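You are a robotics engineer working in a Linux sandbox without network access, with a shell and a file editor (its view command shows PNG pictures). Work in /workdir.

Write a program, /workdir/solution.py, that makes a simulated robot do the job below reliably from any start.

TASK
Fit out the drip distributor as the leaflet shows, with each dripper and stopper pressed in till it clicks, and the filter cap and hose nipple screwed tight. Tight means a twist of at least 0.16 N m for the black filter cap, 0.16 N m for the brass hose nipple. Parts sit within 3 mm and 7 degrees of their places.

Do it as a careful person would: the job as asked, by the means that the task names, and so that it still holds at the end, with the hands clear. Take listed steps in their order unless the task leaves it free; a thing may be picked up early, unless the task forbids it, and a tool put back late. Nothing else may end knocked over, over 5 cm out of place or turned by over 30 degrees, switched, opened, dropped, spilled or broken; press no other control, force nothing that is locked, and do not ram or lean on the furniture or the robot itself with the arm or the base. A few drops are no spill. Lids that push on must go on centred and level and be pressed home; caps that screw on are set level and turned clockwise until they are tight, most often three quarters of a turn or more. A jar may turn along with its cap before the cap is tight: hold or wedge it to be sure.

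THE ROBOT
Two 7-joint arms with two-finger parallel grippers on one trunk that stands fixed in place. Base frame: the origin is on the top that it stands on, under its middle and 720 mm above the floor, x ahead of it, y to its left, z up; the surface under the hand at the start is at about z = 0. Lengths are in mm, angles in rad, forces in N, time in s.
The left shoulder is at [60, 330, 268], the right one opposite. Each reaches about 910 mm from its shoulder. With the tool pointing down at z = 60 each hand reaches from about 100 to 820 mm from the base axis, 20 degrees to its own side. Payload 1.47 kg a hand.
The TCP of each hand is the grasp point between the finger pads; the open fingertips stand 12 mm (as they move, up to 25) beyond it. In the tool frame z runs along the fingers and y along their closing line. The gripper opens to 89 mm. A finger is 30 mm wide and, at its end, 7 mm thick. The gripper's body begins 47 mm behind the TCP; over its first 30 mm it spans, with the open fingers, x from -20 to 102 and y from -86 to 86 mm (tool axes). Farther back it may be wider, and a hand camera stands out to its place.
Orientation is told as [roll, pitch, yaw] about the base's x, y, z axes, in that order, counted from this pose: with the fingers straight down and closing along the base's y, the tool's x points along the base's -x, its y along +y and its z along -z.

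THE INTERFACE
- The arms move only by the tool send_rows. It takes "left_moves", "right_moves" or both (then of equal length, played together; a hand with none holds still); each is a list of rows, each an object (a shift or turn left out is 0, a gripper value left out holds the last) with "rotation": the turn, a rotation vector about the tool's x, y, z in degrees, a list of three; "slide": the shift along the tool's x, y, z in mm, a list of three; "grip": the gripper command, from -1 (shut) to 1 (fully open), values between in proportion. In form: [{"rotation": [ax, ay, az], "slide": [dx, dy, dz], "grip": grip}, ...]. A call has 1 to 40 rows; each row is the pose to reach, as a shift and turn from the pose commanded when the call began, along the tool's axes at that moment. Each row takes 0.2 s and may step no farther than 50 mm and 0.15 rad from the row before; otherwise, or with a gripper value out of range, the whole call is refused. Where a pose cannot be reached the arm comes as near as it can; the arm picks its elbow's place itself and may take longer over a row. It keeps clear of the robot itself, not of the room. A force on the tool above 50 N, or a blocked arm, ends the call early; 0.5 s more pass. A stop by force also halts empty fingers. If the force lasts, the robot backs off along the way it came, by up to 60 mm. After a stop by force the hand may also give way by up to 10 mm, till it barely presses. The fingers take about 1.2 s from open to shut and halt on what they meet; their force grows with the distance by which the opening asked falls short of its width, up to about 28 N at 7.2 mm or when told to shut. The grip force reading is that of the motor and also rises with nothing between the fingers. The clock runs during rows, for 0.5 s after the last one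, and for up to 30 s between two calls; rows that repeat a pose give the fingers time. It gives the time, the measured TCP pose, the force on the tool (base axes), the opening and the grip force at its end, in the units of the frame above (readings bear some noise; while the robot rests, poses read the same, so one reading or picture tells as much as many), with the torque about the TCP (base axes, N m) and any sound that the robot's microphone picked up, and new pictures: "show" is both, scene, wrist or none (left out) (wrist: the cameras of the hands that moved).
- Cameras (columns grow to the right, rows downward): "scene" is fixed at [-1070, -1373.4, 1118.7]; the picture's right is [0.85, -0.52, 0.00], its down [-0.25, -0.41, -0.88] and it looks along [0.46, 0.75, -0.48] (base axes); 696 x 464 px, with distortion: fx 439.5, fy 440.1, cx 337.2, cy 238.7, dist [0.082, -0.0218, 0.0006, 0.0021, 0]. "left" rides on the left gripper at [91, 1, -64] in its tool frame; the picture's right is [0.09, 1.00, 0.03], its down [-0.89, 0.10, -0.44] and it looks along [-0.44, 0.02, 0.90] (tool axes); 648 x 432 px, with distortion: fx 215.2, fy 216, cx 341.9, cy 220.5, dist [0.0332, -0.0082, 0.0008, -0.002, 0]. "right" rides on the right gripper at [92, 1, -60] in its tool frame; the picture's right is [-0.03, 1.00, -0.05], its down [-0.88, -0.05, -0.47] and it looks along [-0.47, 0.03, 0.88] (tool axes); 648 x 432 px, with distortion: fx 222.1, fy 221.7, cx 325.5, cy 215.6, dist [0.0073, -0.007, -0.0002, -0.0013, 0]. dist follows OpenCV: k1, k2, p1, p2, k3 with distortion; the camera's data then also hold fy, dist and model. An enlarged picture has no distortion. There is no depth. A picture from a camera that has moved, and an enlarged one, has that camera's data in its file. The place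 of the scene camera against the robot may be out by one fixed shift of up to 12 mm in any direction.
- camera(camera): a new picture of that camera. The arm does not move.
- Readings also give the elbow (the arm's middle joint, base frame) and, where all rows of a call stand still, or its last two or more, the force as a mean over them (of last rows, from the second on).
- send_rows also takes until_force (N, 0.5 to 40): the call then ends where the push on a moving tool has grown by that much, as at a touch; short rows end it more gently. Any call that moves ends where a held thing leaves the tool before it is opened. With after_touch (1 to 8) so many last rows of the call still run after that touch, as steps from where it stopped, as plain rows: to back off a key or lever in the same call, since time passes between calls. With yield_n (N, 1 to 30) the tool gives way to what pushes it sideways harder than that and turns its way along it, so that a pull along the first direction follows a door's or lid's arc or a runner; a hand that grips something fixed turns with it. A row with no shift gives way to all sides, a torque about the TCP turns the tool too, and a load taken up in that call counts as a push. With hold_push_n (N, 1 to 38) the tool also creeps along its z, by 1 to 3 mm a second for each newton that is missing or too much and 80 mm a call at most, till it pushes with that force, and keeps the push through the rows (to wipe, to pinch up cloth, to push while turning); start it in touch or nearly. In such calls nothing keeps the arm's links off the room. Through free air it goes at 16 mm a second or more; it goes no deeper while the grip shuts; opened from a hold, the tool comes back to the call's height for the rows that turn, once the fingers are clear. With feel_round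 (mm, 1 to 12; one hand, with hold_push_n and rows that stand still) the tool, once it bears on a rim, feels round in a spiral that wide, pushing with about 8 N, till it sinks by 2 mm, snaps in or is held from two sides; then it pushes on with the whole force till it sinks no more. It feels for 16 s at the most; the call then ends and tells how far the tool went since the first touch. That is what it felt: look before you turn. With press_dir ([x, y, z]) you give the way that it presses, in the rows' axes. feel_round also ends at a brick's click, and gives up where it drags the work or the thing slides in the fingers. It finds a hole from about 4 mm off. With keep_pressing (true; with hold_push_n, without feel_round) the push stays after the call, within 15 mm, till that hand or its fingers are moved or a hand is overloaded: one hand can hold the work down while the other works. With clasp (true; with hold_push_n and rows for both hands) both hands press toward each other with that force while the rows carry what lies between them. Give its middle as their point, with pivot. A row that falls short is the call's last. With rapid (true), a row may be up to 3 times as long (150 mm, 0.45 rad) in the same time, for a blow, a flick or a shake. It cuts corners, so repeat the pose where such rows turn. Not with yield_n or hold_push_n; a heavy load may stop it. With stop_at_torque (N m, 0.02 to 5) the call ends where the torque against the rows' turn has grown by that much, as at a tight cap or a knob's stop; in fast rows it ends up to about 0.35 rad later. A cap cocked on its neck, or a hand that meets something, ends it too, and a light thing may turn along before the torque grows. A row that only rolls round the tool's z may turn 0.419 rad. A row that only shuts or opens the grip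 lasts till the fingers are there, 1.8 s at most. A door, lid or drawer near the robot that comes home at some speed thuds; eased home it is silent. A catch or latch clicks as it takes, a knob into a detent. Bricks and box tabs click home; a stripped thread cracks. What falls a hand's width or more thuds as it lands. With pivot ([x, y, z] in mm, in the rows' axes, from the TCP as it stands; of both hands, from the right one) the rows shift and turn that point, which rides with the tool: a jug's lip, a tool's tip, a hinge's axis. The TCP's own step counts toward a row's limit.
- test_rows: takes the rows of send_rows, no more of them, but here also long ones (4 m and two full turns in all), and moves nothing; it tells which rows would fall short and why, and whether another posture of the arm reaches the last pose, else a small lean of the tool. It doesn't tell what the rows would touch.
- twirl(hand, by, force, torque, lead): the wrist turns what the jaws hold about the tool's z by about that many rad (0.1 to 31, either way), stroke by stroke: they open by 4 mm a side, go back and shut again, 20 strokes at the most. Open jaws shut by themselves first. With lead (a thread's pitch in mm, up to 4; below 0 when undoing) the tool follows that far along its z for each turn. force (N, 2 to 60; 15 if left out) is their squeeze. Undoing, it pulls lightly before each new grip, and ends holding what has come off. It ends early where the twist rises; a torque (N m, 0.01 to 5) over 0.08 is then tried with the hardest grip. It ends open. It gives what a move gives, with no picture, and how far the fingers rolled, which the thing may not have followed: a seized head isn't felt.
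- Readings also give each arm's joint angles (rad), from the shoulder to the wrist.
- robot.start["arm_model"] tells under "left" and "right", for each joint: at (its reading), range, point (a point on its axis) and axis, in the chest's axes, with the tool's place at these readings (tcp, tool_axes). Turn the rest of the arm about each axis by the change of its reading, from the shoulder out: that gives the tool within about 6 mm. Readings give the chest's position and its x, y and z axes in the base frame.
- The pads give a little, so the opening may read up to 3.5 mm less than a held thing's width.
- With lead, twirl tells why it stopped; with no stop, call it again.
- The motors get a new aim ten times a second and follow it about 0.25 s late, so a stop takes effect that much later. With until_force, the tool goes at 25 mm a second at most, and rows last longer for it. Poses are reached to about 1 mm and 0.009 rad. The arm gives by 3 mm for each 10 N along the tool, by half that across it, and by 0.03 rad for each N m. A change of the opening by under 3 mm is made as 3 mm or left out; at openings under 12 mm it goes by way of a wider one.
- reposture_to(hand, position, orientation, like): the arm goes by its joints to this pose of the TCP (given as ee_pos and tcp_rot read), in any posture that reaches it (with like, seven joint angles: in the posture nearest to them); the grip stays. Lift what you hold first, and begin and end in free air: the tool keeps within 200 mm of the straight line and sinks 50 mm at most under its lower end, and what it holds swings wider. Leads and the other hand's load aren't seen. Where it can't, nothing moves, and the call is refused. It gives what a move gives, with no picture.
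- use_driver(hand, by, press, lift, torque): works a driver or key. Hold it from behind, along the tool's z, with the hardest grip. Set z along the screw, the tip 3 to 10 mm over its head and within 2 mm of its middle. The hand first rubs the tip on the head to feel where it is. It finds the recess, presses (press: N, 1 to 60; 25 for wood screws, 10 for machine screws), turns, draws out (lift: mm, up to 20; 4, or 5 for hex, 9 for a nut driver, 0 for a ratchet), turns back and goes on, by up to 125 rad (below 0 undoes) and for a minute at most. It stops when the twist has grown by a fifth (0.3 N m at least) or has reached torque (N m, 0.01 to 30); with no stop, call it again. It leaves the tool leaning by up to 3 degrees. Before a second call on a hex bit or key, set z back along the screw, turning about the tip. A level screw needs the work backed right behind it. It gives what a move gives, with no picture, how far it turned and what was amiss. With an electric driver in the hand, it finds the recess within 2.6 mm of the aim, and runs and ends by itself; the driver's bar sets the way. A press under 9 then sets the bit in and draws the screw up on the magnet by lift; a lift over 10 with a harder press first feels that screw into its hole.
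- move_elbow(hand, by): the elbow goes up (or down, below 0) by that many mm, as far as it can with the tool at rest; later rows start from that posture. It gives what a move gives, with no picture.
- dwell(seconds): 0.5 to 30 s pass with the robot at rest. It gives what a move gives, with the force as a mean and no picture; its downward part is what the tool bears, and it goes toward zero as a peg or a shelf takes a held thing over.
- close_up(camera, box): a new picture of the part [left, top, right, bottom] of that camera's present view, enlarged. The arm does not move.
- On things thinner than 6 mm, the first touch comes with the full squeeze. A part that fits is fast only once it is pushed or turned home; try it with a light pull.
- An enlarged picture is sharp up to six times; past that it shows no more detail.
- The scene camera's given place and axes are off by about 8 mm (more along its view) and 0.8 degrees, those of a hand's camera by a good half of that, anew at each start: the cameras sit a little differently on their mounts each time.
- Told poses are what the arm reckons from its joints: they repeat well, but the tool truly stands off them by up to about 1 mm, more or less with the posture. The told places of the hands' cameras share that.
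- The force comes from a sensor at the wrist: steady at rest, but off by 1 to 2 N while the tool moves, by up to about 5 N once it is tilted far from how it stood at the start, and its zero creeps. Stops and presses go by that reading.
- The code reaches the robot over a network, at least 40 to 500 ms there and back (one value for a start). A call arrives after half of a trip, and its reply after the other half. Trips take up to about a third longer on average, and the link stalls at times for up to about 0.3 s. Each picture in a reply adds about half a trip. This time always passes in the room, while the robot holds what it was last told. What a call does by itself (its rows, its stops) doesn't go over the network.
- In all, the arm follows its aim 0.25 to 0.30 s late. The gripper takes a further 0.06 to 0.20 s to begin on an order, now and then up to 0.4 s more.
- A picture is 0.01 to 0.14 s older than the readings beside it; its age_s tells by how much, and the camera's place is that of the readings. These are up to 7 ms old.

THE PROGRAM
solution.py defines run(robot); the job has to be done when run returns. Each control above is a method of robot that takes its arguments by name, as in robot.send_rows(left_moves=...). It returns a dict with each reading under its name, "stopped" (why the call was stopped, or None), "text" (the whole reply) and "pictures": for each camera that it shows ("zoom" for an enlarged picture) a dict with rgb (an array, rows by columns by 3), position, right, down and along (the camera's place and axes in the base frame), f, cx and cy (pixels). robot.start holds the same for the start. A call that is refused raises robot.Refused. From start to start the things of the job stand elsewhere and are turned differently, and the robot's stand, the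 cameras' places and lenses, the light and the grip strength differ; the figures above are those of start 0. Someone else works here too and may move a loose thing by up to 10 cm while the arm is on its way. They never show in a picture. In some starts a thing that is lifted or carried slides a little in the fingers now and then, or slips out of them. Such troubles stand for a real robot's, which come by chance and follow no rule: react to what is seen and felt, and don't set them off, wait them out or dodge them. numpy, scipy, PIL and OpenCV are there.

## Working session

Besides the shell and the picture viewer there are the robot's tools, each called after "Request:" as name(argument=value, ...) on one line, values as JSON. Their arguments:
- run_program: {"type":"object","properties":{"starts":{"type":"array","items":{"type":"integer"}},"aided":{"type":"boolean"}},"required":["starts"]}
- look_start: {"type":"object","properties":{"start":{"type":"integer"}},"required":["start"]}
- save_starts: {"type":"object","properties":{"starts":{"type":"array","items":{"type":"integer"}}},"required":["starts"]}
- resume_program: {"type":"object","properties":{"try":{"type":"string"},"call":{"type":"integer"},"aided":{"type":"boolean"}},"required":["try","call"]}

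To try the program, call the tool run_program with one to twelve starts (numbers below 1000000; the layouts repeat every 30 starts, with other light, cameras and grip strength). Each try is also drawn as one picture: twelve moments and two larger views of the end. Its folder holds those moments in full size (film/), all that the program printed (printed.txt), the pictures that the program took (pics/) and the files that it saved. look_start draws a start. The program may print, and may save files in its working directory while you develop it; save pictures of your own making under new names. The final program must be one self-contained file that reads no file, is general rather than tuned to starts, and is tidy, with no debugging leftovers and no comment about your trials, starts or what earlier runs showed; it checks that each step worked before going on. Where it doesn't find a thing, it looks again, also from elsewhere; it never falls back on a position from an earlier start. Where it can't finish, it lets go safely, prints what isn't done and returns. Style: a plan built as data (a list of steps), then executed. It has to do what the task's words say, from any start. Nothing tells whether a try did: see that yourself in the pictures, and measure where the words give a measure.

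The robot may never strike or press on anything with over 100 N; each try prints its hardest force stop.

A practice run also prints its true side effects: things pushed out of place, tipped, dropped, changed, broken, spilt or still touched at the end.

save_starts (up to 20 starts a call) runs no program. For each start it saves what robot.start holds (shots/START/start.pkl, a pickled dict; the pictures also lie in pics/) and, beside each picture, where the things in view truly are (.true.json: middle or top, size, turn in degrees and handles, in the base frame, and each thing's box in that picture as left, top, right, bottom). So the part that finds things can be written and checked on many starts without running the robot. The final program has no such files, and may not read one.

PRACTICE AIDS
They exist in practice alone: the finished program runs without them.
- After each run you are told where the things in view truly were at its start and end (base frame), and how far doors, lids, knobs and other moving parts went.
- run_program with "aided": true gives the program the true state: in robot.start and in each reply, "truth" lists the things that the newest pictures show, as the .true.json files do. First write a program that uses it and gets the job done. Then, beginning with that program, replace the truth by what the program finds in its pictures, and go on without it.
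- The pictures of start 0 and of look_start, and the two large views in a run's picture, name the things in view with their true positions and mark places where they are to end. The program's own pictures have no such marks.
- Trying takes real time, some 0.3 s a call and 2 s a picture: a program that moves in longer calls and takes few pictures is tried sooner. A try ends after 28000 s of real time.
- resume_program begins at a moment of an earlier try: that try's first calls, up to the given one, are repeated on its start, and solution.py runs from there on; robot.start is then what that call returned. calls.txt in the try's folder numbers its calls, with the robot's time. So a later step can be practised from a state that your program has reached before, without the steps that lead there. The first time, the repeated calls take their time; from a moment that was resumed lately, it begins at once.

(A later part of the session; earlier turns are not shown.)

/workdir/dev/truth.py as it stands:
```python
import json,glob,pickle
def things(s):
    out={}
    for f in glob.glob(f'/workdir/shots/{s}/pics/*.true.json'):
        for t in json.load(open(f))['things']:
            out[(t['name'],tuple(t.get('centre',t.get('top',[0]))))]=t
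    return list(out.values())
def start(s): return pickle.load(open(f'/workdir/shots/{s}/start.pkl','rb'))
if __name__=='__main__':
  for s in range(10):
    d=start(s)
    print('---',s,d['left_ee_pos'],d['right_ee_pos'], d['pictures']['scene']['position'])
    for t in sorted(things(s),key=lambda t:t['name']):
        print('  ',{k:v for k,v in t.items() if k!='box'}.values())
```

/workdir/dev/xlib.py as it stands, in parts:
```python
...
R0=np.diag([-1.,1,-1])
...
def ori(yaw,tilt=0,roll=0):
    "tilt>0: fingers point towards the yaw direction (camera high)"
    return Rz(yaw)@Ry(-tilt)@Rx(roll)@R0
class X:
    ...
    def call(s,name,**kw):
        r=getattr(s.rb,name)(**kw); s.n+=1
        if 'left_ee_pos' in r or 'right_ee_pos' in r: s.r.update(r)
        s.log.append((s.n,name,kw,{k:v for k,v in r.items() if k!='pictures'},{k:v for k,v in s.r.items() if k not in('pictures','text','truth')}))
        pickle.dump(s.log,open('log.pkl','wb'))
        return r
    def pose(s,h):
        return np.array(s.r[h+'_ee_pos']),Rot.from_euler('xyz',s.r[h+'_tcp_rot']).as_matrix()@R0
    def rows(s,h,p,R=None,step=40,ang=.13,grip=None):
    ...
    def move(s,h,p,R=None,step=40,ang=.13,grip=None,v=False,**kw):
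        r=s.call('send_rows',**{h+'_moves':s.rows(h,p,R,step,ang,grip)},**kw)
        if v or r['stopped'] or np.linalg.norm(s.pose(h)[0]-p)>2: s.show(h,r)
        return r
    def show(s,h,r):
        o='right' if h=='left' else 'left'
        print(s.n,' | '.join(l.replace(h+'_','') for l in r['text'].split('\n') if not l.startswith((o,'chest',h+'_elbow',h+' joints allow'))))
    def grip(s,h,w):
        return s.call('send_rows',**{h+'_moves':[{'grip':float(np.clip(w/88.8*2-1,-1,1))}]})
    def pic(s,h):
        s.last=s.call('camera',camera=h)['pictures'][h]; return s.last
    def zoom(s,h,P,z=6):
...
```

```bash
cd /workdir; cat > dev/tile.py <<'E'
import sys,cv2,glob,numpy as np,os
def tile(ims,out='view/a.jpg',cols=3,W=648,H=432,labels=None):
    T=[]
    for i,im in enumerate(ims):
        k=min(W/im.shape[1],H/im.shape[0]); im=cv2.resize(im,None,fx=k,fy=k,interpolation=cv2.INTER_AREA if k<1 else cv2.INTER_CUBIC)
        if im.ndim==2: im=np.dstack([im]*3)
        t=np.zeros((H,W,3),np.uint8); t[:im.shape[0],:im.shape[1]]=im[:H,:W]
        if labels: cv2.putText(t,str(labels[i]),(4,20),0,.6,(0,255,255),2)
        T.append(t)
    cols=min(cols,len(T))
    while len(T)%cols: T.append(T[0]*0)
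    cv2.imwrite(out,np.vstack([np.hstack(T[i:i+cols]) for i in range(0,len(T),cols)]),[1,92])
if __name__=='__main__':
    run=sorted(glob.glob('/workdir/runs/'+sys.argv[1]+'*'))[-1]; cols=int(sys.argv[2]); W=int(sys.argv[3])
    fs=[f for n in sys.argv[4:] for f in sorted(glob.glob(f'{run}/pics/{int(n):03d}_*.png')+glob.glob(f'{run}/pics/{int(n):03d}_*.jpg'))]
    tile([cv2.imread(f)[::-1,::-1] for f in fs],cols=cols,W=W,H=W*2//3,labels=[os.path.basename(f) for f in fs])
E
ls runs/005_start0/pics/*.png | xargs -n1 basename | xargs; head -8 runs/005_start0/printed.txt | cut -c1-700; python3 dev/tile.py 005 3 600 2 4 5 6 8 10 11 12 13 15 16 18
```

```text
000_left.png 000_right.png 000_scene.png 002_left.png 004_left.png 005_zoom.png 006_zoom.png 008_left.png 011_left.png 012_zoom.png 013_zoom.png 014_zoom.png 016_zoom.png 017_left.png 019_zoom.png 021_left.png 025_right.png 026_zoom.png 027_zoom.png 028_zoom.png 029_zoom.png 031_right.png 032_zoom.png 036_zoom.png 038_zoom.png 040_zoom.png 043_zoom.png
1 clock: 1.9 | ee_pos: [317.0, -220.4, 288.1] | tcp_rot: [0.061, 0.225, -0.503] | contact_force: [0.0, -0.3, 0.3] | torque: [0.03, 0.0, 0.0] | width: 88.8 | grip_force: 0.1 | joint angles: [1.066, 0.977, 0.164, 0.361, -0.051, 2.025, -2.494] | left hand out of reach, approached as far as the arm can: row 6 (row 6: the arm is stretched; short by 22.0 mm and 0.052 rad)
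2.010749578475952
3 clock: 3.1 | ee_pos: [317.2, -220.2, 288.1] | tcp_rot: [0.061, 0.223, -0.501] | contact_force: [-0.1, -0.1, 0.2] | torque: [0.0, -0.01, 0.0] | width: 88.8 | grip_force: 0.0 | joint angles: [1.068, 0.983, 0.164, 0.349, -0.051, 2.03, -2.494] | left hand out of reach, approached as far as the arm can: row 1 (row 1: the arm is stretched; short by 35.0 mm and 0.105 rad)
3.7686190605163574
7 clock: 4.8 | ee_pos: [316.7, -221.1, 287.1] | tcp_rot: [0.061, 0.224, -0.51] | contact_force: [-0.2, -0.3, 0.2] | torque: [0.03, -0.03, 0.0] | width: 88.8 | grip_force: 0.1 | joint angles: [1.07, 0.981, 0.164, 0.356, -0.052, 2.026, -2.501] | left hand out of reach, approached as far as the arm can: row 1 (row 1: the arm is stretched; short by 10.0 mm and 0.105 rad)
9 clock: 8.6 | ee_pos: [289.6, -241.0, 171.4] | tcp_rot: [-0.002, -0.349, -1.567] | contact_force: [0.4, 0.4, 0.1] | torque: [-0.06, 0.06, -0.02] | width: 88.8 | grip_force: 0.1 | joint angles: [0.14, 0.749, 1.22, 1.834, -0.812, 0.792, -3.053]
14 clock: 11.4 | ee_pos: [233.0, -280.6, 151.1] | tcp_rot: [0.039, -0.073, -1.815] | contact_force: [0.0, 0.2, 0.1] | torque: [-0.03, 0.0, 0.0] | width: 88.8 | grip_force: 0.1 | joint angles: [0.463, 1.311, 1.613, 1.419, -1.363, 1.58, -3.061] | left hand out of reach, approached as far as the arm can: row 4 (row 4: joint 7 at its end (1 is at the shoulder); short by 18.0 mm and 0.087 rad)
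17 clock: 13.6 | ee_pos: [232.3, -275.4, 151.9] | tcp_rot: [0.038, -0.073, -1.824] | contact_force: [-0.1, 0.1, 0.1] | torque: [-0.01, -0.02, 0.0] | width: 88.8 | grip_force: 0.1 | joint angles: [0.442, 1.306, 1.616, 1.447, -1.358, 1.576, -3.061] | left hand out of reach, approached as far as the arm can: row 1 (row 1: the arm would meet the other arm; short by 34.0 mm and 0.07 rad)
```

View /workdir/view/a.jpg

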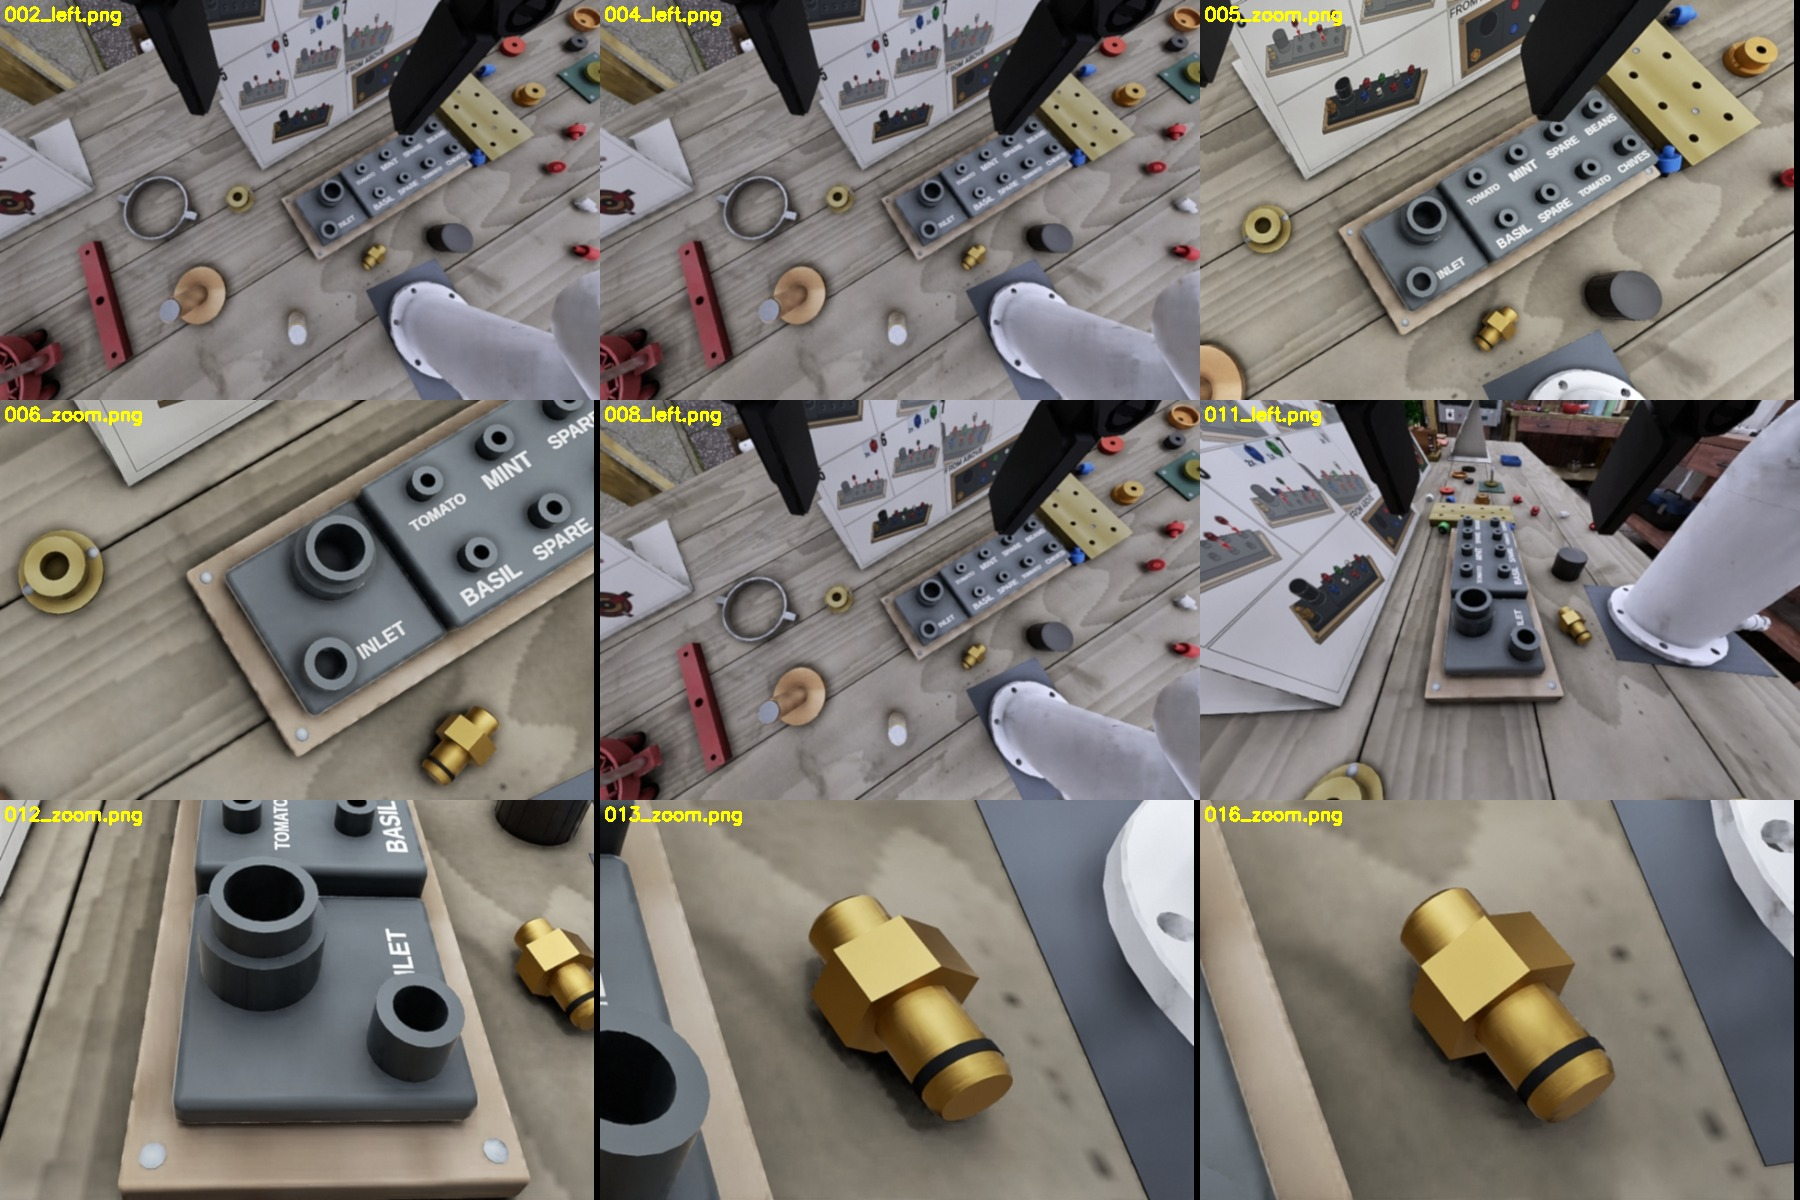

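```bash
cd /workdir; python3 dev/tile.py 005 3 600 14 19 25 26 27 28 29 31 32 36 40 43
```

```text
(no output)
```

View /workdir/view/a.jpg

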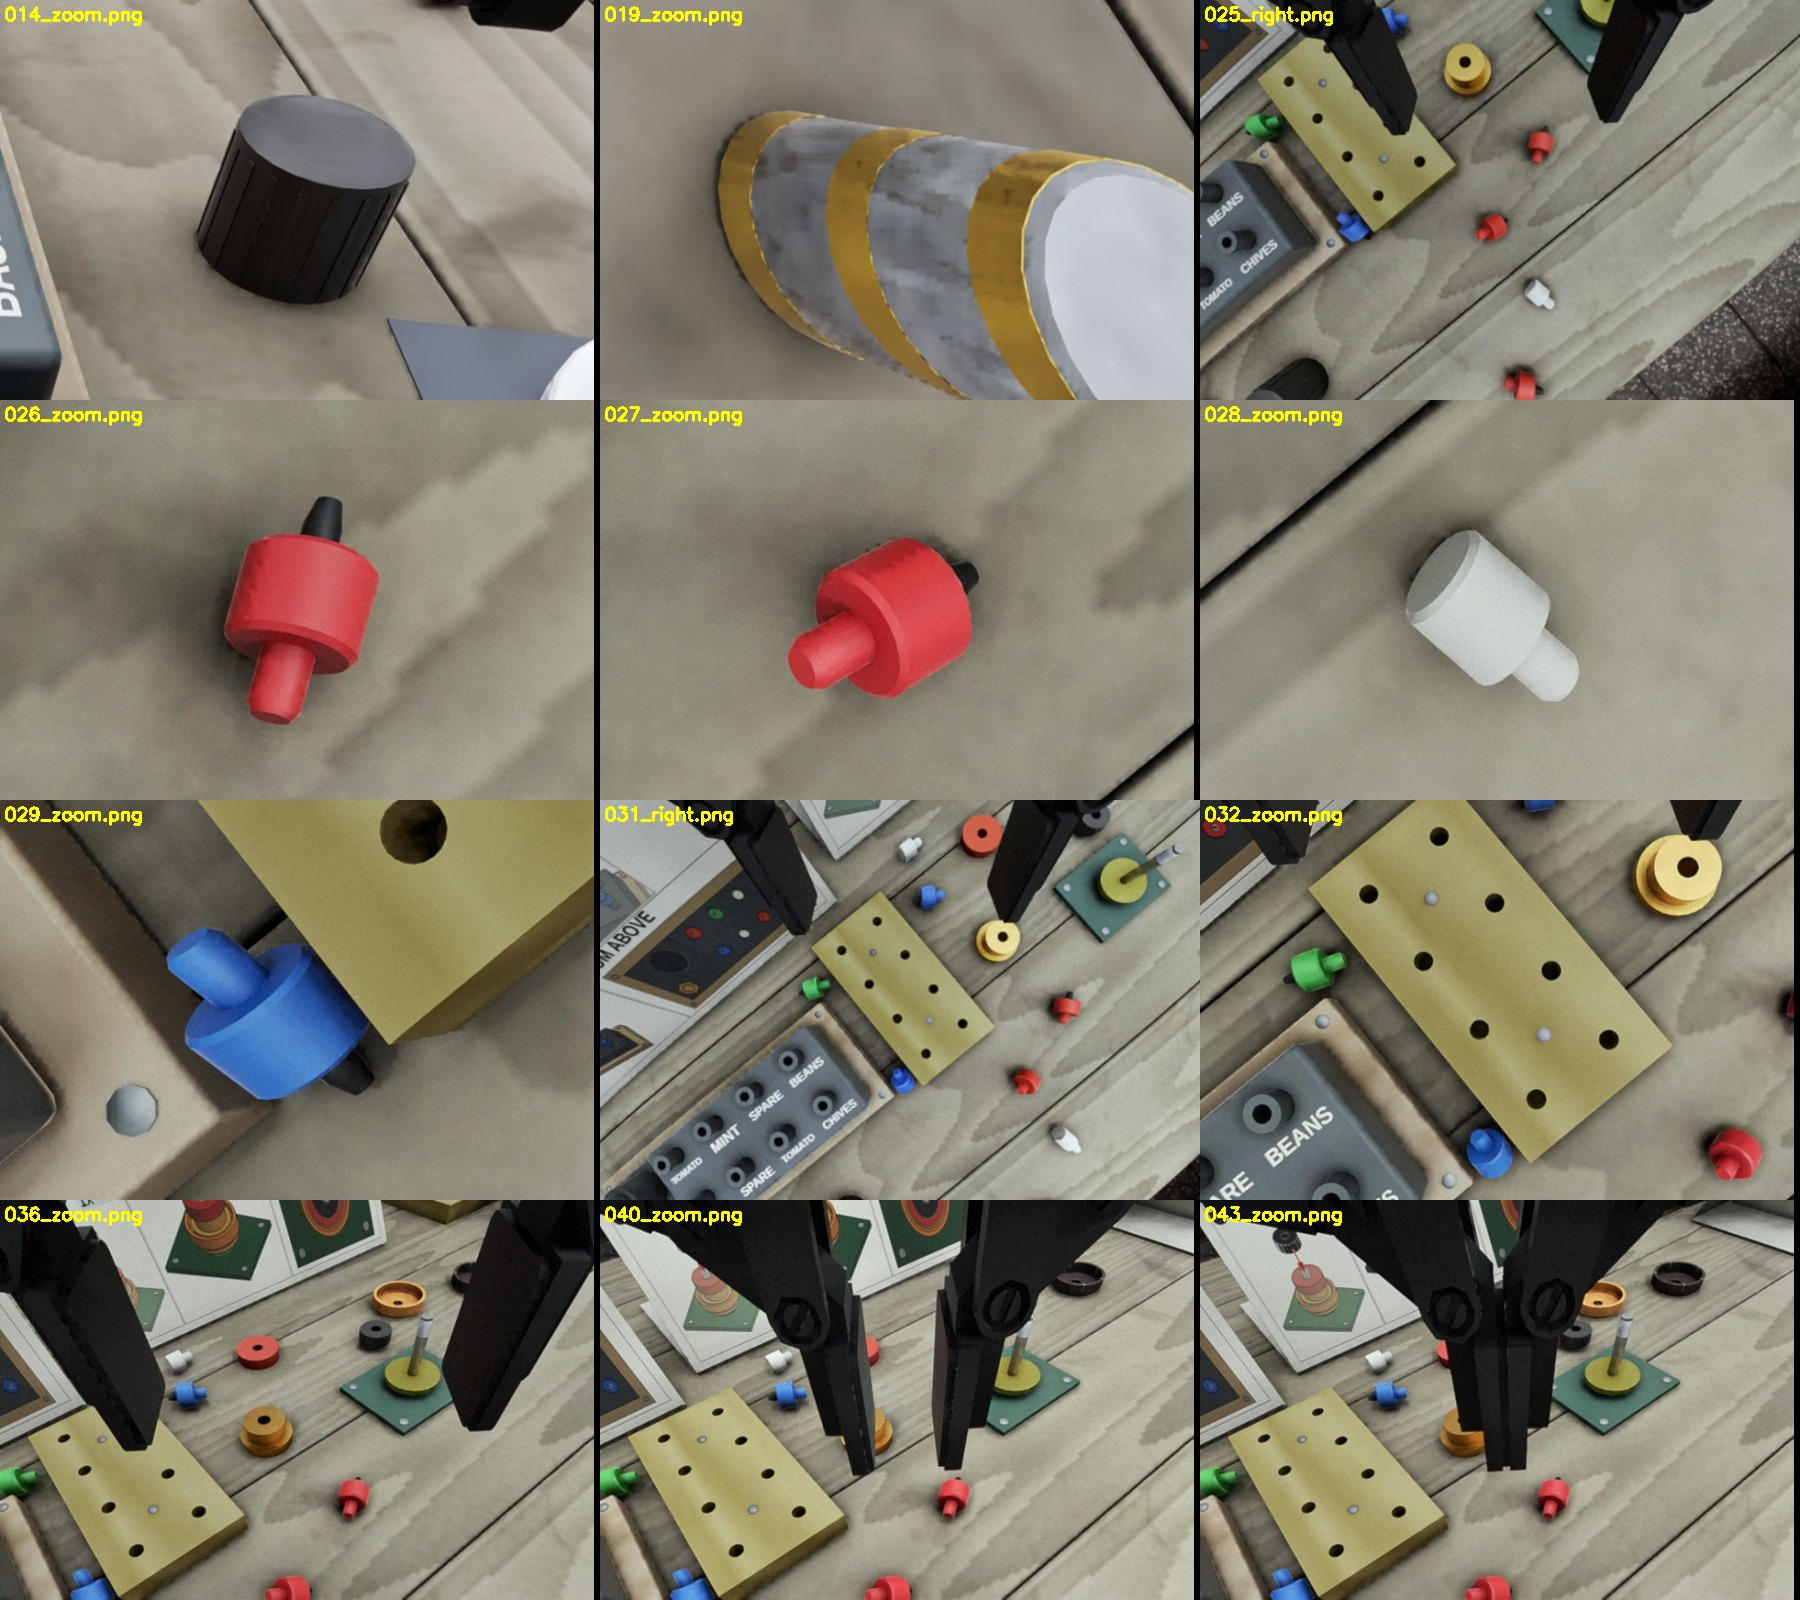

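Request:
save_starts(starts=[30,31,37,39,46,55,60,67,90,97,1003,1004,1005,1006,1007,1008,1009,1010,1011,1012])

```text
shots/30: start.pkl, pics/000_scene.true.json, pics/000_right.true.json, pics/000_left.true.json
shots/31: start.pkl, pics/000_scene.true.json, pics/000_right.true.json, pics/000_left.true.json
shots/37: start.pkl, pics/000_scene.true.json, pics/000_right.true.json, pics/000_left.true.json
shots/39: start.pkl, pics/000_scene.true.json, pics/000_right.true.json, pics/000_left.true.json
shots/46: start.pkl, pics/000_scene.true.json, pics/000_right.true.json, pics/000_left.true.json
shots/55: start.pkl, pics/000_scene.true.json, pics/000_right.true.json, pics/000_left.true.json
shots/60: start.pkl, pics/000_scene.true.json, pics/000_right.true.json, pics/000_left.true.json
shots/67: start.pkl, pics/000_scene.true.json, pics/000_right.true.json, pics/000_left.true.json
shots/90: start.pkl, pics/000_scene.true.json, pics/000_right.true.json, pics/000_left.true.json
shots/97: start.pkl, pics/000_scene.true.json, pics/000_right.true.json, pics/000_left.true.json
shots/1003: start.pkl, pics/000_scene.true.json, pics/000_right.true.json, pics/000_left.true.json
shots/1004: start.pkl, pics/000_scene.true.json, pics/000_right.true.json, pics/000_left.true.json
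shots/1005: start.pkl, pics/000_scene.true.json, pics/000_right.true.json, pics/000_left.true.json
shots/1006: start.pkl, pics/000_scene.true.json, pics/000_right.true.json, pics/000_left.true.json
shots/1007: start.pkl, pics/000_scene.true.json, pics/000_right.true.json, pics/000_left.true.json
shots/1008: start.pkl, pics/000_scene.true.json, pics/000_right.true.json, pics/000_left.true.json
shots/1009: start.pkl, pics/000_scene.true.json, pics/000_right.true.json, pics/000_left.true.json
shots/1010: start.pkl, pics/000_scene.true.json, pics/000_right.true.json, pics/000_left.true.json
shots/1011: start.pkl, pics/000_scene.true.json, pics/000_right.true.json, pics/000_left.true.json
shots/1012: start.pkl, pics/000_scene.true.json, pics/000_right.true.json, pics/000_left.true.json
```

```bash
cd /workdir; cat > dev/leaf.py <<'E'
import sys,cv2,numpy as np,os
sys.path.insert(0,'dev')
from truth import *
from tile import tile
for s in (0,30,60,90,7,37,67):
    print(s,[(t['name'][:5],[int(x) for x in t['centre']],int(t['yaw']),t['tilt'],t['size'][2]) for t in sorted(things(s),key=lambda t:(t['name'],t['centre'])) if t['name'].split()[-1] in('dripper','cap','nipple')])
def proj(c,P):
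    q=(P-c['position'])@np.array([c['right'],c['down'],c['along']]).T
    x,y=q[...,0]/q[...,2],q[...,1]/q[...,2];k1,k2,p1,p2,_=c['dist'];r=x*x+y*y;d=1+k1*r+k2*r*r
    return np.stack([c['cx']+c['f']*(x*d+2*p1*x*y+p2*(r+2*x*x)),c['cy']+c['fy']*(y*d+p1*(r+2*y*y)+2*p2*x*y)],-1)
ims=[];L=[]
for s in sorted(map(int,os.listdir('shots'))):
    T=[t for t in things(s) if t['name']=='drip distributor leaflet']
    if not T: continue
    t=T[0];a=np.radians(t['yaw']);ex=np.array([np.cos(a),np.sin(a),0]);ey=np.array([-np.sin(a),np.cos(a),0]);w,d,h=t['size']
    o=np.array([*t['centre'][:2],t['foot_top_z'][0]])-ey*d/2
    u,v=np.meshgrid(np.linspace(-.05,.55,300),np.linspace(.33,-.05,130))
    P=o+u[...,None]*ex*w+v[...,None]*(ey*d/2+[0,0,h])
    c=start(s)['pictures']['left'];m=proj(c,P).astype('f')
    ims.append(cv2.remap(c['rgb'],m,None,cv2.INTER_CUBIC)[:,:,::-1]);L.append(s)
tile(ims,cols=6,W=300,H=130,labels=L)
E
python3 dev/leaf.py
```

```text
0 [('black', [164, -419, 20], 86, 0, 39.0), ('blue ', [259, -545, 12], 175, 129, 34.0), ('blue ', [406, -671, 10], -113, 90, 34.0), ('brass', [183, -299, 12], -159, 90, 46.0), ('green', [390, -518, 10], -103, 90, 34.0), ('red d', [62, -598, 10], 45, 90, 34.0), ('red d', [192, -650, 12], -96, 129, 34.0), ('red d', [232, -726, 10], 132, 90, 34.0)]
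30 [('black', [164, -419, 20], 86, 0, 39.0), ('blue ', [259, -545, 12], 175, 129, 34.0), ('blue ', [406, -671, 10], -113, 90, 34.0), ('brass', [183, -299, 12], -159, 90, 46.0), ('green', [390, -518, 10], -103, 90, 34.0), ('red d', [62, -598, 10], 45, 90, 34.0), ('red d', [192, -650, 12], -96, 129, 34.0), ('red d', [232, -726, 10], 132, 90, 34.0)]
60 [('black', [164, -419, 20], 86, 0, 39.0), ('blue ', [259, -545, 12], 175, 129, 34.0), ('blue ', [406, -671, 10], -113, 90, 34.0), ('brass', [183, -299, 12], -159, 90, 46.0), ('green', [390, -518, 10], -103, 90, 34.0), ('red d', [62, -598, 10], 45, 90, 34.0), ('red d', [192, -650, 12], -96, 129, 34.0), ('red d', [232, -726, 10], 132, 90, 34.0)]
90 [('black', [164, -419, 20], 86, 0, 39.0), ('blue ', [259, -545, 12], 175, 129, 34.0), ('blue ', [406, -671, 10], -113, 90, 34.0), ('brass', [183, -299, 12], -159, 90, 46.0), ('green', [390, -518, 10], -103, 90, 34.0), ('red d', [62, -598, 10], 45, 90, 34.0), ('red d', [192, -650, 12], -96, 129, 34.0), ('red d', [232, -726, 10], 132, 90, 34.0)]
7 [('black', [28, 197, 17], 35, 0, 37.0), ('blue ', [314, -175, 9], -20, 90, 32.0), ('blue ', [334, -92, 9], -80, 90, 32.0), ('brass', [302, 273, 11], -60, 90, 44.0), ('green', [303, -254, 9], 126, 90, 32.0), ('red d', [10, -183, 9], 76, 90, 32.0), ('red d', [130, -77, 9], 97, 90, 32.0), ('red d', [380, -94, 8], 45, 90, 32.0)]
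37 [('black', [28, 197, 17], 35, 0, 37.0), ('blue ', [314, -175, 9], -20, 90, 32.0), ('blue ', [334, -92, 9], -80, 90, 32.0), ('brass', [302, 273, 11], -60, 90, 44.0), ('green', [303, -255, 9], 126, 90, 32.0), ('red d', [10, -183, 9], 76, 90, 32.0), ('red d', [130, -77, 9], 97, 90, 32.0), ('red d', [380, -94, 8], 45, 90, 32.0)]
67 [('black', [28, 197, 17], 35, 0, 37.0), ('blue ', [314, -175, 9], -20, 90, 32.0), ('blue ', [334, -92, 9], -80, 90, 32.0), ('brass', [302, 273, 11], -60, 90, 44.0), ('green', [303, -254, 9], 126, 90, 32.0), ('red d', [10, -183, 9], 76, 90, 32.0), ('red d', [380, -94, 8], 45, 90, 32.0)]
```

View /workdir/view/a.jpg

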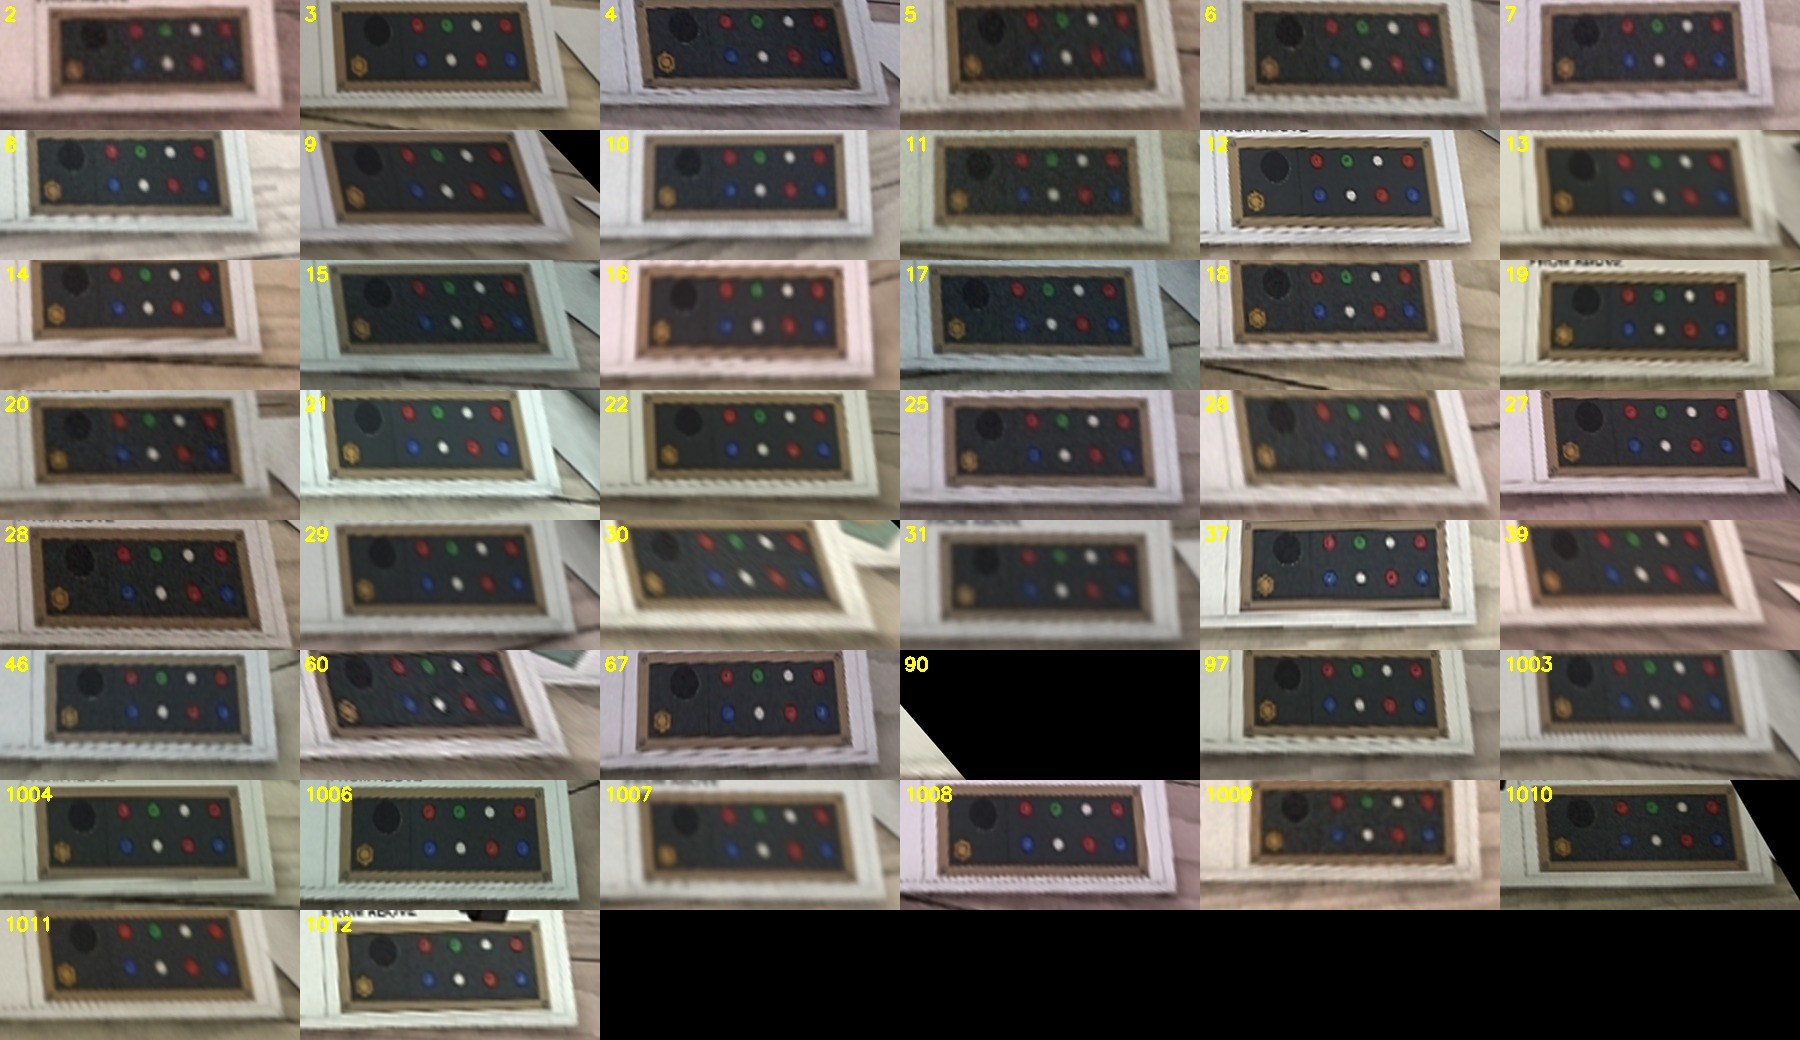

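```bash
cd /workdir; cat > dev/kin0.py <<'E'
def skew(a): return np.array([[0,-a[2],a[1]],[a[2],0,-a[0]],[-a[1],a[0],0.]])
class Chain:
    def __init__(s,start,h):
        m=start['arm_model'][h]; C=np.array(start['chest axes']).T; o=np.array(start['chest position'])
        s.at=np.array(m['at']); s.lo,s.hi=np.array(m['range']).T
        s.pt=np.array(m['point'])@C.T+o; a=np.array(m['axis'])@C.T; s.ax=a/np.linalg.norm(a,axis=1)[:,None]
        s.tcp=C@m['tcp']+o; s.R=Rot.from_matrix(C@np.array(m['tool_axes']).T).as_matrix()
        s.K=np.array([skew(a) for a in s.ax]); s.K2=s.K@s.K
    def fk(s,q):
        q=np.atleast_2d(q); d=q-s.at; R=np.eye(3)[None]; t=np.zeros((len(q),3)); P=[];A=[]
        for i in range(7):
            Ri=np.eye(3)+np.sin(d[:,i,None,None])*s.K[i]+(1-np.cos(d[:,i,None,None]))*s.K2[i]
            p=R@s.pt[i]+t; R=R@Ri; t=p-R@s.pt[i]; P.append(p); A.append(R@s.ax[i])
        return R@s.tcp+t,R@s.R,np.stack(P,1),np.stack(A,1)
    def ik(s,p,R,q,n=60):
        q=np.atleast_2d(q).astype(float).copy()
        for k in range(n):
            pp,RR,P,A=s.fk(q)
            e=np.hstack([(p-pp)/300,Rot.from_matrix(R@RR.transpose(0,2,1)).as_rotvec()])
            J=np.concatenate([np.cross(A,pp[:,None]-P)/300,A],2).transpose(0,2,1)
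            g=np.zeros_like(q); g[:,2]=-.3*q[:,2]*(k<n-10)
            dq=(J.transpose(0,2,1)@np.linalg.solve(J@J.transpose(0,2,1)+1e-3*np.eye(6),(e-(J@g[...,None])[...,0])[...,None]))[...,0]+g
            q=np.clip(q+dq/np.maximum(1,abs(dq).max(1,keepdims=True)/.4),s.lo+.05,s.hi-.05)
        return q,np.linalg.norm(e,axis=1)
def go(x,h,p,R,v=True):
    c=Chain(x.rb.start,h); q0=np.array(x.r[h+'_joint angles']); rng=np.random.default_rng(0)
    S=q0+rng.normal(size=(40,7))*[.5,.3,.2,.4,1,.6,2]; S[0]=q0
    q,e=c.ik(np.array(p,float),R,S); cost=abs(q-q0).sum(1)+1000*(e>2e-3)+3*abs(q[:,2]); q=q[cost.argmin()]
    try:
        r=x.call('reposture_to',hand=h,position=list(map(float,p)),orientation=Rot.from_matrix(R@R0).as_euler('xyz').tolist(),like=q.tolist())
        if v: print('want',np.round(p,1),q.round(3),cost.min().round(1)); x.show(h,r)
        return True
    except x.rb.Refused as ex: print('refused',p,q.round(2),ex)
E
cat > dev/x2.py <<'E'
def run(robot):
    x=X(robot)
    def look(h,P,yaw,tilt,dist):
        R=ori(yaw,tilt); d=R@np.array([-.44,0,.9]); c=np.array(P)-d*dist
        go(x,h,c-R@np.array([91,0,-62]),R)
    P=np.array([280,-150,200.])
    go(x,'right',P,ori(0)); x.grip('right',0)
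    look('left',P+[0,0,0],-90,64,400); x.pic('left')
    x.zoom('left',P+[0,0,60],2.5); x.zoom('left',P,6)
    look('left',P+[0,0,120],-90,64,400); x.pic('left');x.zoom('left',P+[0,0,100],2.5)
    go(x,'right',P,ori(90)); x.grip('right',30); x.zoom('left',P+[0,0,100],2.5)
    look('left',P+[0,0,0],-90,64,400); x.zoom('left',P+[0,0,60],2.5); x.zoom('left',P+[0,0,20],6)
    go(x,'right',[200,-500,300],ori(0))
    look('left',[0,0,250],-140,64,400); x.pic('left')
    look('left',[0,0,250],-175,64,350); x.pic('left')
    h='left'
    for w,tilt,roll in ((0,0,0),(20,0,0),(50,0,0),(20,10,0),(20,20,0),(20,30,0),(20,45,0),(20,60,0),(20,-15,0),(20,-30,0),(20,-38,0),(20,-45,0),(0,0,20)):
        R=ori(-90,tilt,roll); tip=np.array([350,90,45.])
        go(x,h,tip+[0,0,40]-R[:,2]*25,R,v=False); x.grip(h,w)
        x.move(h,tip-[0,0,20]-R[:,2]*25,R)
        r=x.call('send_rows',left_moves=x.rows(h,tip-[0,0,50]-R[:,2]*25,R,step=1),until_force=2)
        r=x.call('dwell',seconds=.5)
        p,RR=x.pose(h); print('touch',w,tilt,roll,'tip z',(p+RR[:,2]*25)[2].round(2),r['left_contact_force'],r['left_torque'])
        x.move(h,p+[0,0,60])
E
cat dev/xlib.py dev/kin0.py dev/x2.py > solution.py
```

```text
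(no output)
```

Request:
run_program(starts=[7], aided=true)

```text
start 7: the program crashed; ended at 113 s after 66 calls; force stops 1, the hardest at 125 N; side effects: none; picture: runs/007_start7/film.png
truly, at the start (base frame, mm): mesh filter middle [249.0, 170.0, 25.0], turned -21.0 degrees; red dripper middle [380.0, -94.0, 8.0], turned 45.0 degrees; green dripper middle [303.0, -254.0, 9.0], turned 126.0 degrees; white stopper middle [234.0, -75.0, 7.0], turned -15.0 degrees; red dripper middle [130.0, -77.0, 9.0], turned 97.0 degrees; blue dripper middle [314.0, -175.0, 9.0], turned -20.0 degrees; white stopper middle [215.0, -207.0, 7.0], turned 150.0 degrees; red dripper middle [10.0, -183.0, 9.0], turned 76.0 degrees; blue dripper middle [334.0, -92.0, 9.0], turned -80.0 degrees; black filter cap middle [28.0, 197.0, 17.0], turned 35.0 degrees; brass hose nipple middle [302.0, 273.0, 11.0], turned -60.0 degrees; drip distributor leaflet middle [548.0, 181.0, 129.0], turned -90.0 degrees; pump piston leaflet middle [458.0, -355.0, 129.0], turned -86.0 degrees; red valve disc middle [266.0, -331.0, 4.0], turned -58.0 degrees; brass spreader middle [155.0, -228.0, 9.0], turned -119.0 degrees; black piston nut middle [228.0, -391.0, 6.0], turned -100.0 degrees
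truly, at the end (base frame, mm): mesh filter middle [249.0, 170.0, 25.0], turned -21.0 degrees; red dripper middle [380.0, -94.0, 8.0], turned 45.0 degrees; green dripper middle [303.0, -254.0, 9.0], turned 126.0 degrees; white stopper middle [234.0, -75.0, 7.0], turned -15.0 degrees; red dripper middle [130.0, -77.0, 9.0], turned 97.0 degrees; blue dripper middle [314.0, -175.0, 9.0], turned -20.0 degrees; white stopper middle [215.0, -207.0, 7.0], turned 150.0 degrees; red dripper middle [10.0, -183.0, 9.0], turned 76.0 degrees; blue dripper middle [334.0, -92.0, 9.0], turned -80.0 degrees; black filter cap middle [28.0, 197.0, 17.0], turned 35.0 degrees; brass hose nipple middle [302.0, 273.0, 11.0], turned -60.0 degrees; drip distributor leaflet middle [548.0, 181.0, 129.0], turned -90.0 degrees; black piston nut middle [228.0, -391.0, 6.0], turned -100.0 degrees; new leather middle [296.0, -550.0, 5.0], turned -129.0 degrees; split leather middle [125.0, -623.0, 5.0], turned -131.0 degrees; red valve disc middle [266.0, -331.0, 4.0], turned -58.0 degrees
0e+00
  2.257e+00] 2.5
16 clock: 22.8 | ee_pos: [199.8, -500.4, 300.3] | tcp_rot: [-0.002, -0.003, -0.002] | contact_force: [0.2, -0.1, 0.1] | torque: [0.01, 0.04, -0.01] | width: 30.0 | grip_force: 0.1 | joint angles: [-0.874, -0.925, -0.005, 2.545, -0.003, 1.517, 2.265]
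want [233.7 196.1 304.2] [-0.081 -0.32   0.     2.384  0.617  2.024  0.603] 2.5
17 clock: 24.4 | ee_pos: [233.6, 196.5, 304.4] | tcp_rot: [-0.004, -1.119, -2.435] | contact_force: [-0.7, -0.1, -0.8] | torque: [-0.05, 0.08, 0.1] | width: 88.8 | grip_force: 0.0 | joint angles: [-0.073, -0.323, -0.01, 2.388, 0.618, 2.023, 0.607]
want [254.   22.2 304.3] [ 0.566  0.213 -0.     1.802  0.66   2.045  0.664] 1.9
19 clock: 26.4 | ee_pos: [253.7, 21.6, 303.9] | tcp_rot: [0.0, -1.117, -3.054] | contact_force: [-0.2, 0.8, 0.2] | torque: [-0.08, -0.03, 0.19] | width: 88.8 | grip_force: 0.1 | joint angles: [0.559, 0.213, 0.009, 1.803, 0.66, 2.044, 0.665]
touch 0 0 0 tip z -1.7 [0.2, -0.2, 0.3] [0.02, 0.04, 0.01]
touch 20 0 0 tip z -1.0 [0.5, 0.0, 0.4] [0.01, 0.07, 0.0]
touch 50 0 0 tip z -3.4 [0.4, -0.3, 0.8] [0.01, 0.08, 0.01]
touch 20 10 0 tip z 1.68 [-0.1, -0.1, 0.4] [0.04, 0.03, -0.01]
touch 20 20 0 tip z 4.12 [-0.1, -0.5, 0.1] [0.11, 0.04, -0.01]
touch 20 30 0 tip z 6.2 [-0.2, -0.5, 0.1] [0.12, 0.03, 0.0]
touch 20 45 0 tip z 9.42 [-0.2, -0.7, -0.5] [0.05, 0.04, 0.03]
65 clock: 112.5 | ee_pos: [349.2, 111.2, 48.9] | tcp_rot: [0.0, -1.043, -1.571] | contact_force: [-0.9, -1.3, 1.0] | torque: [0.22, 0.11, 0.13] | width: 19.9 | grip_force: 0.0 | joint angles: [0.145, 0.185, 0.012, 2.691, 1.567, 1.021, 0.307] | stops so far: 1, the hardest at 125 N | stopped in row 2 (left hand): the force on the tool passed its limit at 125 N (the readings are from after the stop); the commanded pose is now the measured one
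Traceback (most recent call last):
  File "solution.py", line 104, in run
    r=x.call('send_rows',left_moves=x.rows(h,tip-[0,0,50]-R[:,2]*25,R,step=1),until_force=2)
  File "solution.py", line 14, in call
    r=getattr(s.rb,name)(**kw); s.n+=1
Refused: the rows must be a list of 1 to 40 entries
```

```bash
cd /workdir; ls runs/007_start7/pics/*.png | xargs -n1 basename | xargs; grep -v touch runs/007_start7/printed.txt | head -16 | cut -c1-260 | sed 's/contact_force.*grip_force//'; python3 dev/tile.py 007 3 600 $(seq 1 30); ls runs/007_start7/film; sed -n 1,24p runs/007_start7/calls.txt | xargs
```

```text
000_left.png 000_right.png 000_scene.png 005_left.png 006_zoom.png 007_zoom.png 009_left.png 010_zoom.png 014_zoom.png 016_zoom.png 017_zoom.png 021_left.png 023_left.png
want [ 280. -150.  200.] [ 0.762 -0.638 -0.069  2.683 -0.046  1.096 -2.414] 2.0
1 clock: 1.5 | ee_pos: [279.8, -149.8, 199.9] | tcp_rot: [0.004, 0.0, 0.0] | : 0.1 | joint angles: [0.771, -0.641, -0.079, 2.684, -0.051, 1.093, -2.41]
want [280.  155.1 254.2] [-1.830e-01 -8.060e-01 -2.000e-03  2.918e+00  1.089e+00  1.486e+00
  1.008e+00] 7.4
3 clock: 8.3 | ee_pos: [279.8, 155.5, 254.8] | tcp_rot: [-0.004, -1.119, -1.567] | : 0.2 | joint angles: [-0.169, -0.806, -0.016, 2.918, 1.084, 1.48, 1.014]
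want [280.  155.1 374.2] [-2.490e-01 -9.100e-01 -1.000e-03  2.669e+00  1.073e+00  1.708e+00
  1.290e+00] 1.0
7 clock: 10.2 | ee_pos: [280.0, 155.3, 374.9] | tcp_rot: [0.0, -1.112, -1.566] | : 0.1 | joint angles: [-0.236, -0.916, -0.009, 2.669, 1.066, 1.696, 1.302]
want [ 280. -150.  200.] [ 0.686 -0.636 -0.     2.683 -0.     1.095  2.257] 4.9
10 clock: 16.8 | ee_pos: [280.2, -150.2, 200.2] | tcp_rot: [-0.002, 0.0, 1.571] | : 19.6 | joint angles: [0.642, -0.637, 0.04, 2.683, 0.026, 1.094, 2.232]
want [280.  155.1 254.2] [-0.185 -0.806  0.     2.917  1.09   1.487  1.008] 0.9
13 clock: 19.8 | ee_pos: [279.9, 155.0, 254.4] | tcp_rot: [-0.009, -1.12, -1.567] | : 0.1 | joint angles: [-0.176, -0.798, -0.009, 2.915, 1.086, 1.485, 1.009]
want [ 200 -500  300] [-8.860e-01 -9.220e-01  2.000e-03  2.544e+00  1.000e-03  1.520e+00
  2.257e+00] 2.5
16 clock: 22.8 | ee_pos: [199.8, -500.4, 300.3] | tcp_rot: [-0.002, -0.003, -0.002] | : 0.1 | joint angles: [-0.874, -0.925, -0.005, 2.545, -0.003, 1.517, 2.265]
want [233.7 196.1 304.2] [-0.081 -0.32   0.     2.384  0.617  2.024  0.603] 2.5
00_0s.png
01_17s.png
02_23s.png
03_39s.png
04_51s.png
05_57s.png
06_70s.png
07_76s.png
08_86s.png
09_98s.png
10_107s.png
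11_113s.png
1 1.5 s reposture_to 2 3.5 s send_rows 3 8.3 s reposture_to 4 8.4 s camera 5 8.7 s close_up 6 8.9 s close_up 7 10.2 s reposture_to 8 10.4 s camera 9 10.6 s close_up 10 16.8 s reposture_to 11 18.3 s send_rows 12 18.4 s close_up 13 19.8 s reposture_to 14 19.9 s close_up 15 20.1 s close_up 16 22.8 s reposture_to 17 24.4 s reposture_to 18 24.5 s camera 19 26.4 s reposture_to 20 26.5 s camera 21 29.3 s reposture_to 22 31.3 s send_rows 23 32.4 s send_rows 24 39.1 s send_rows
```

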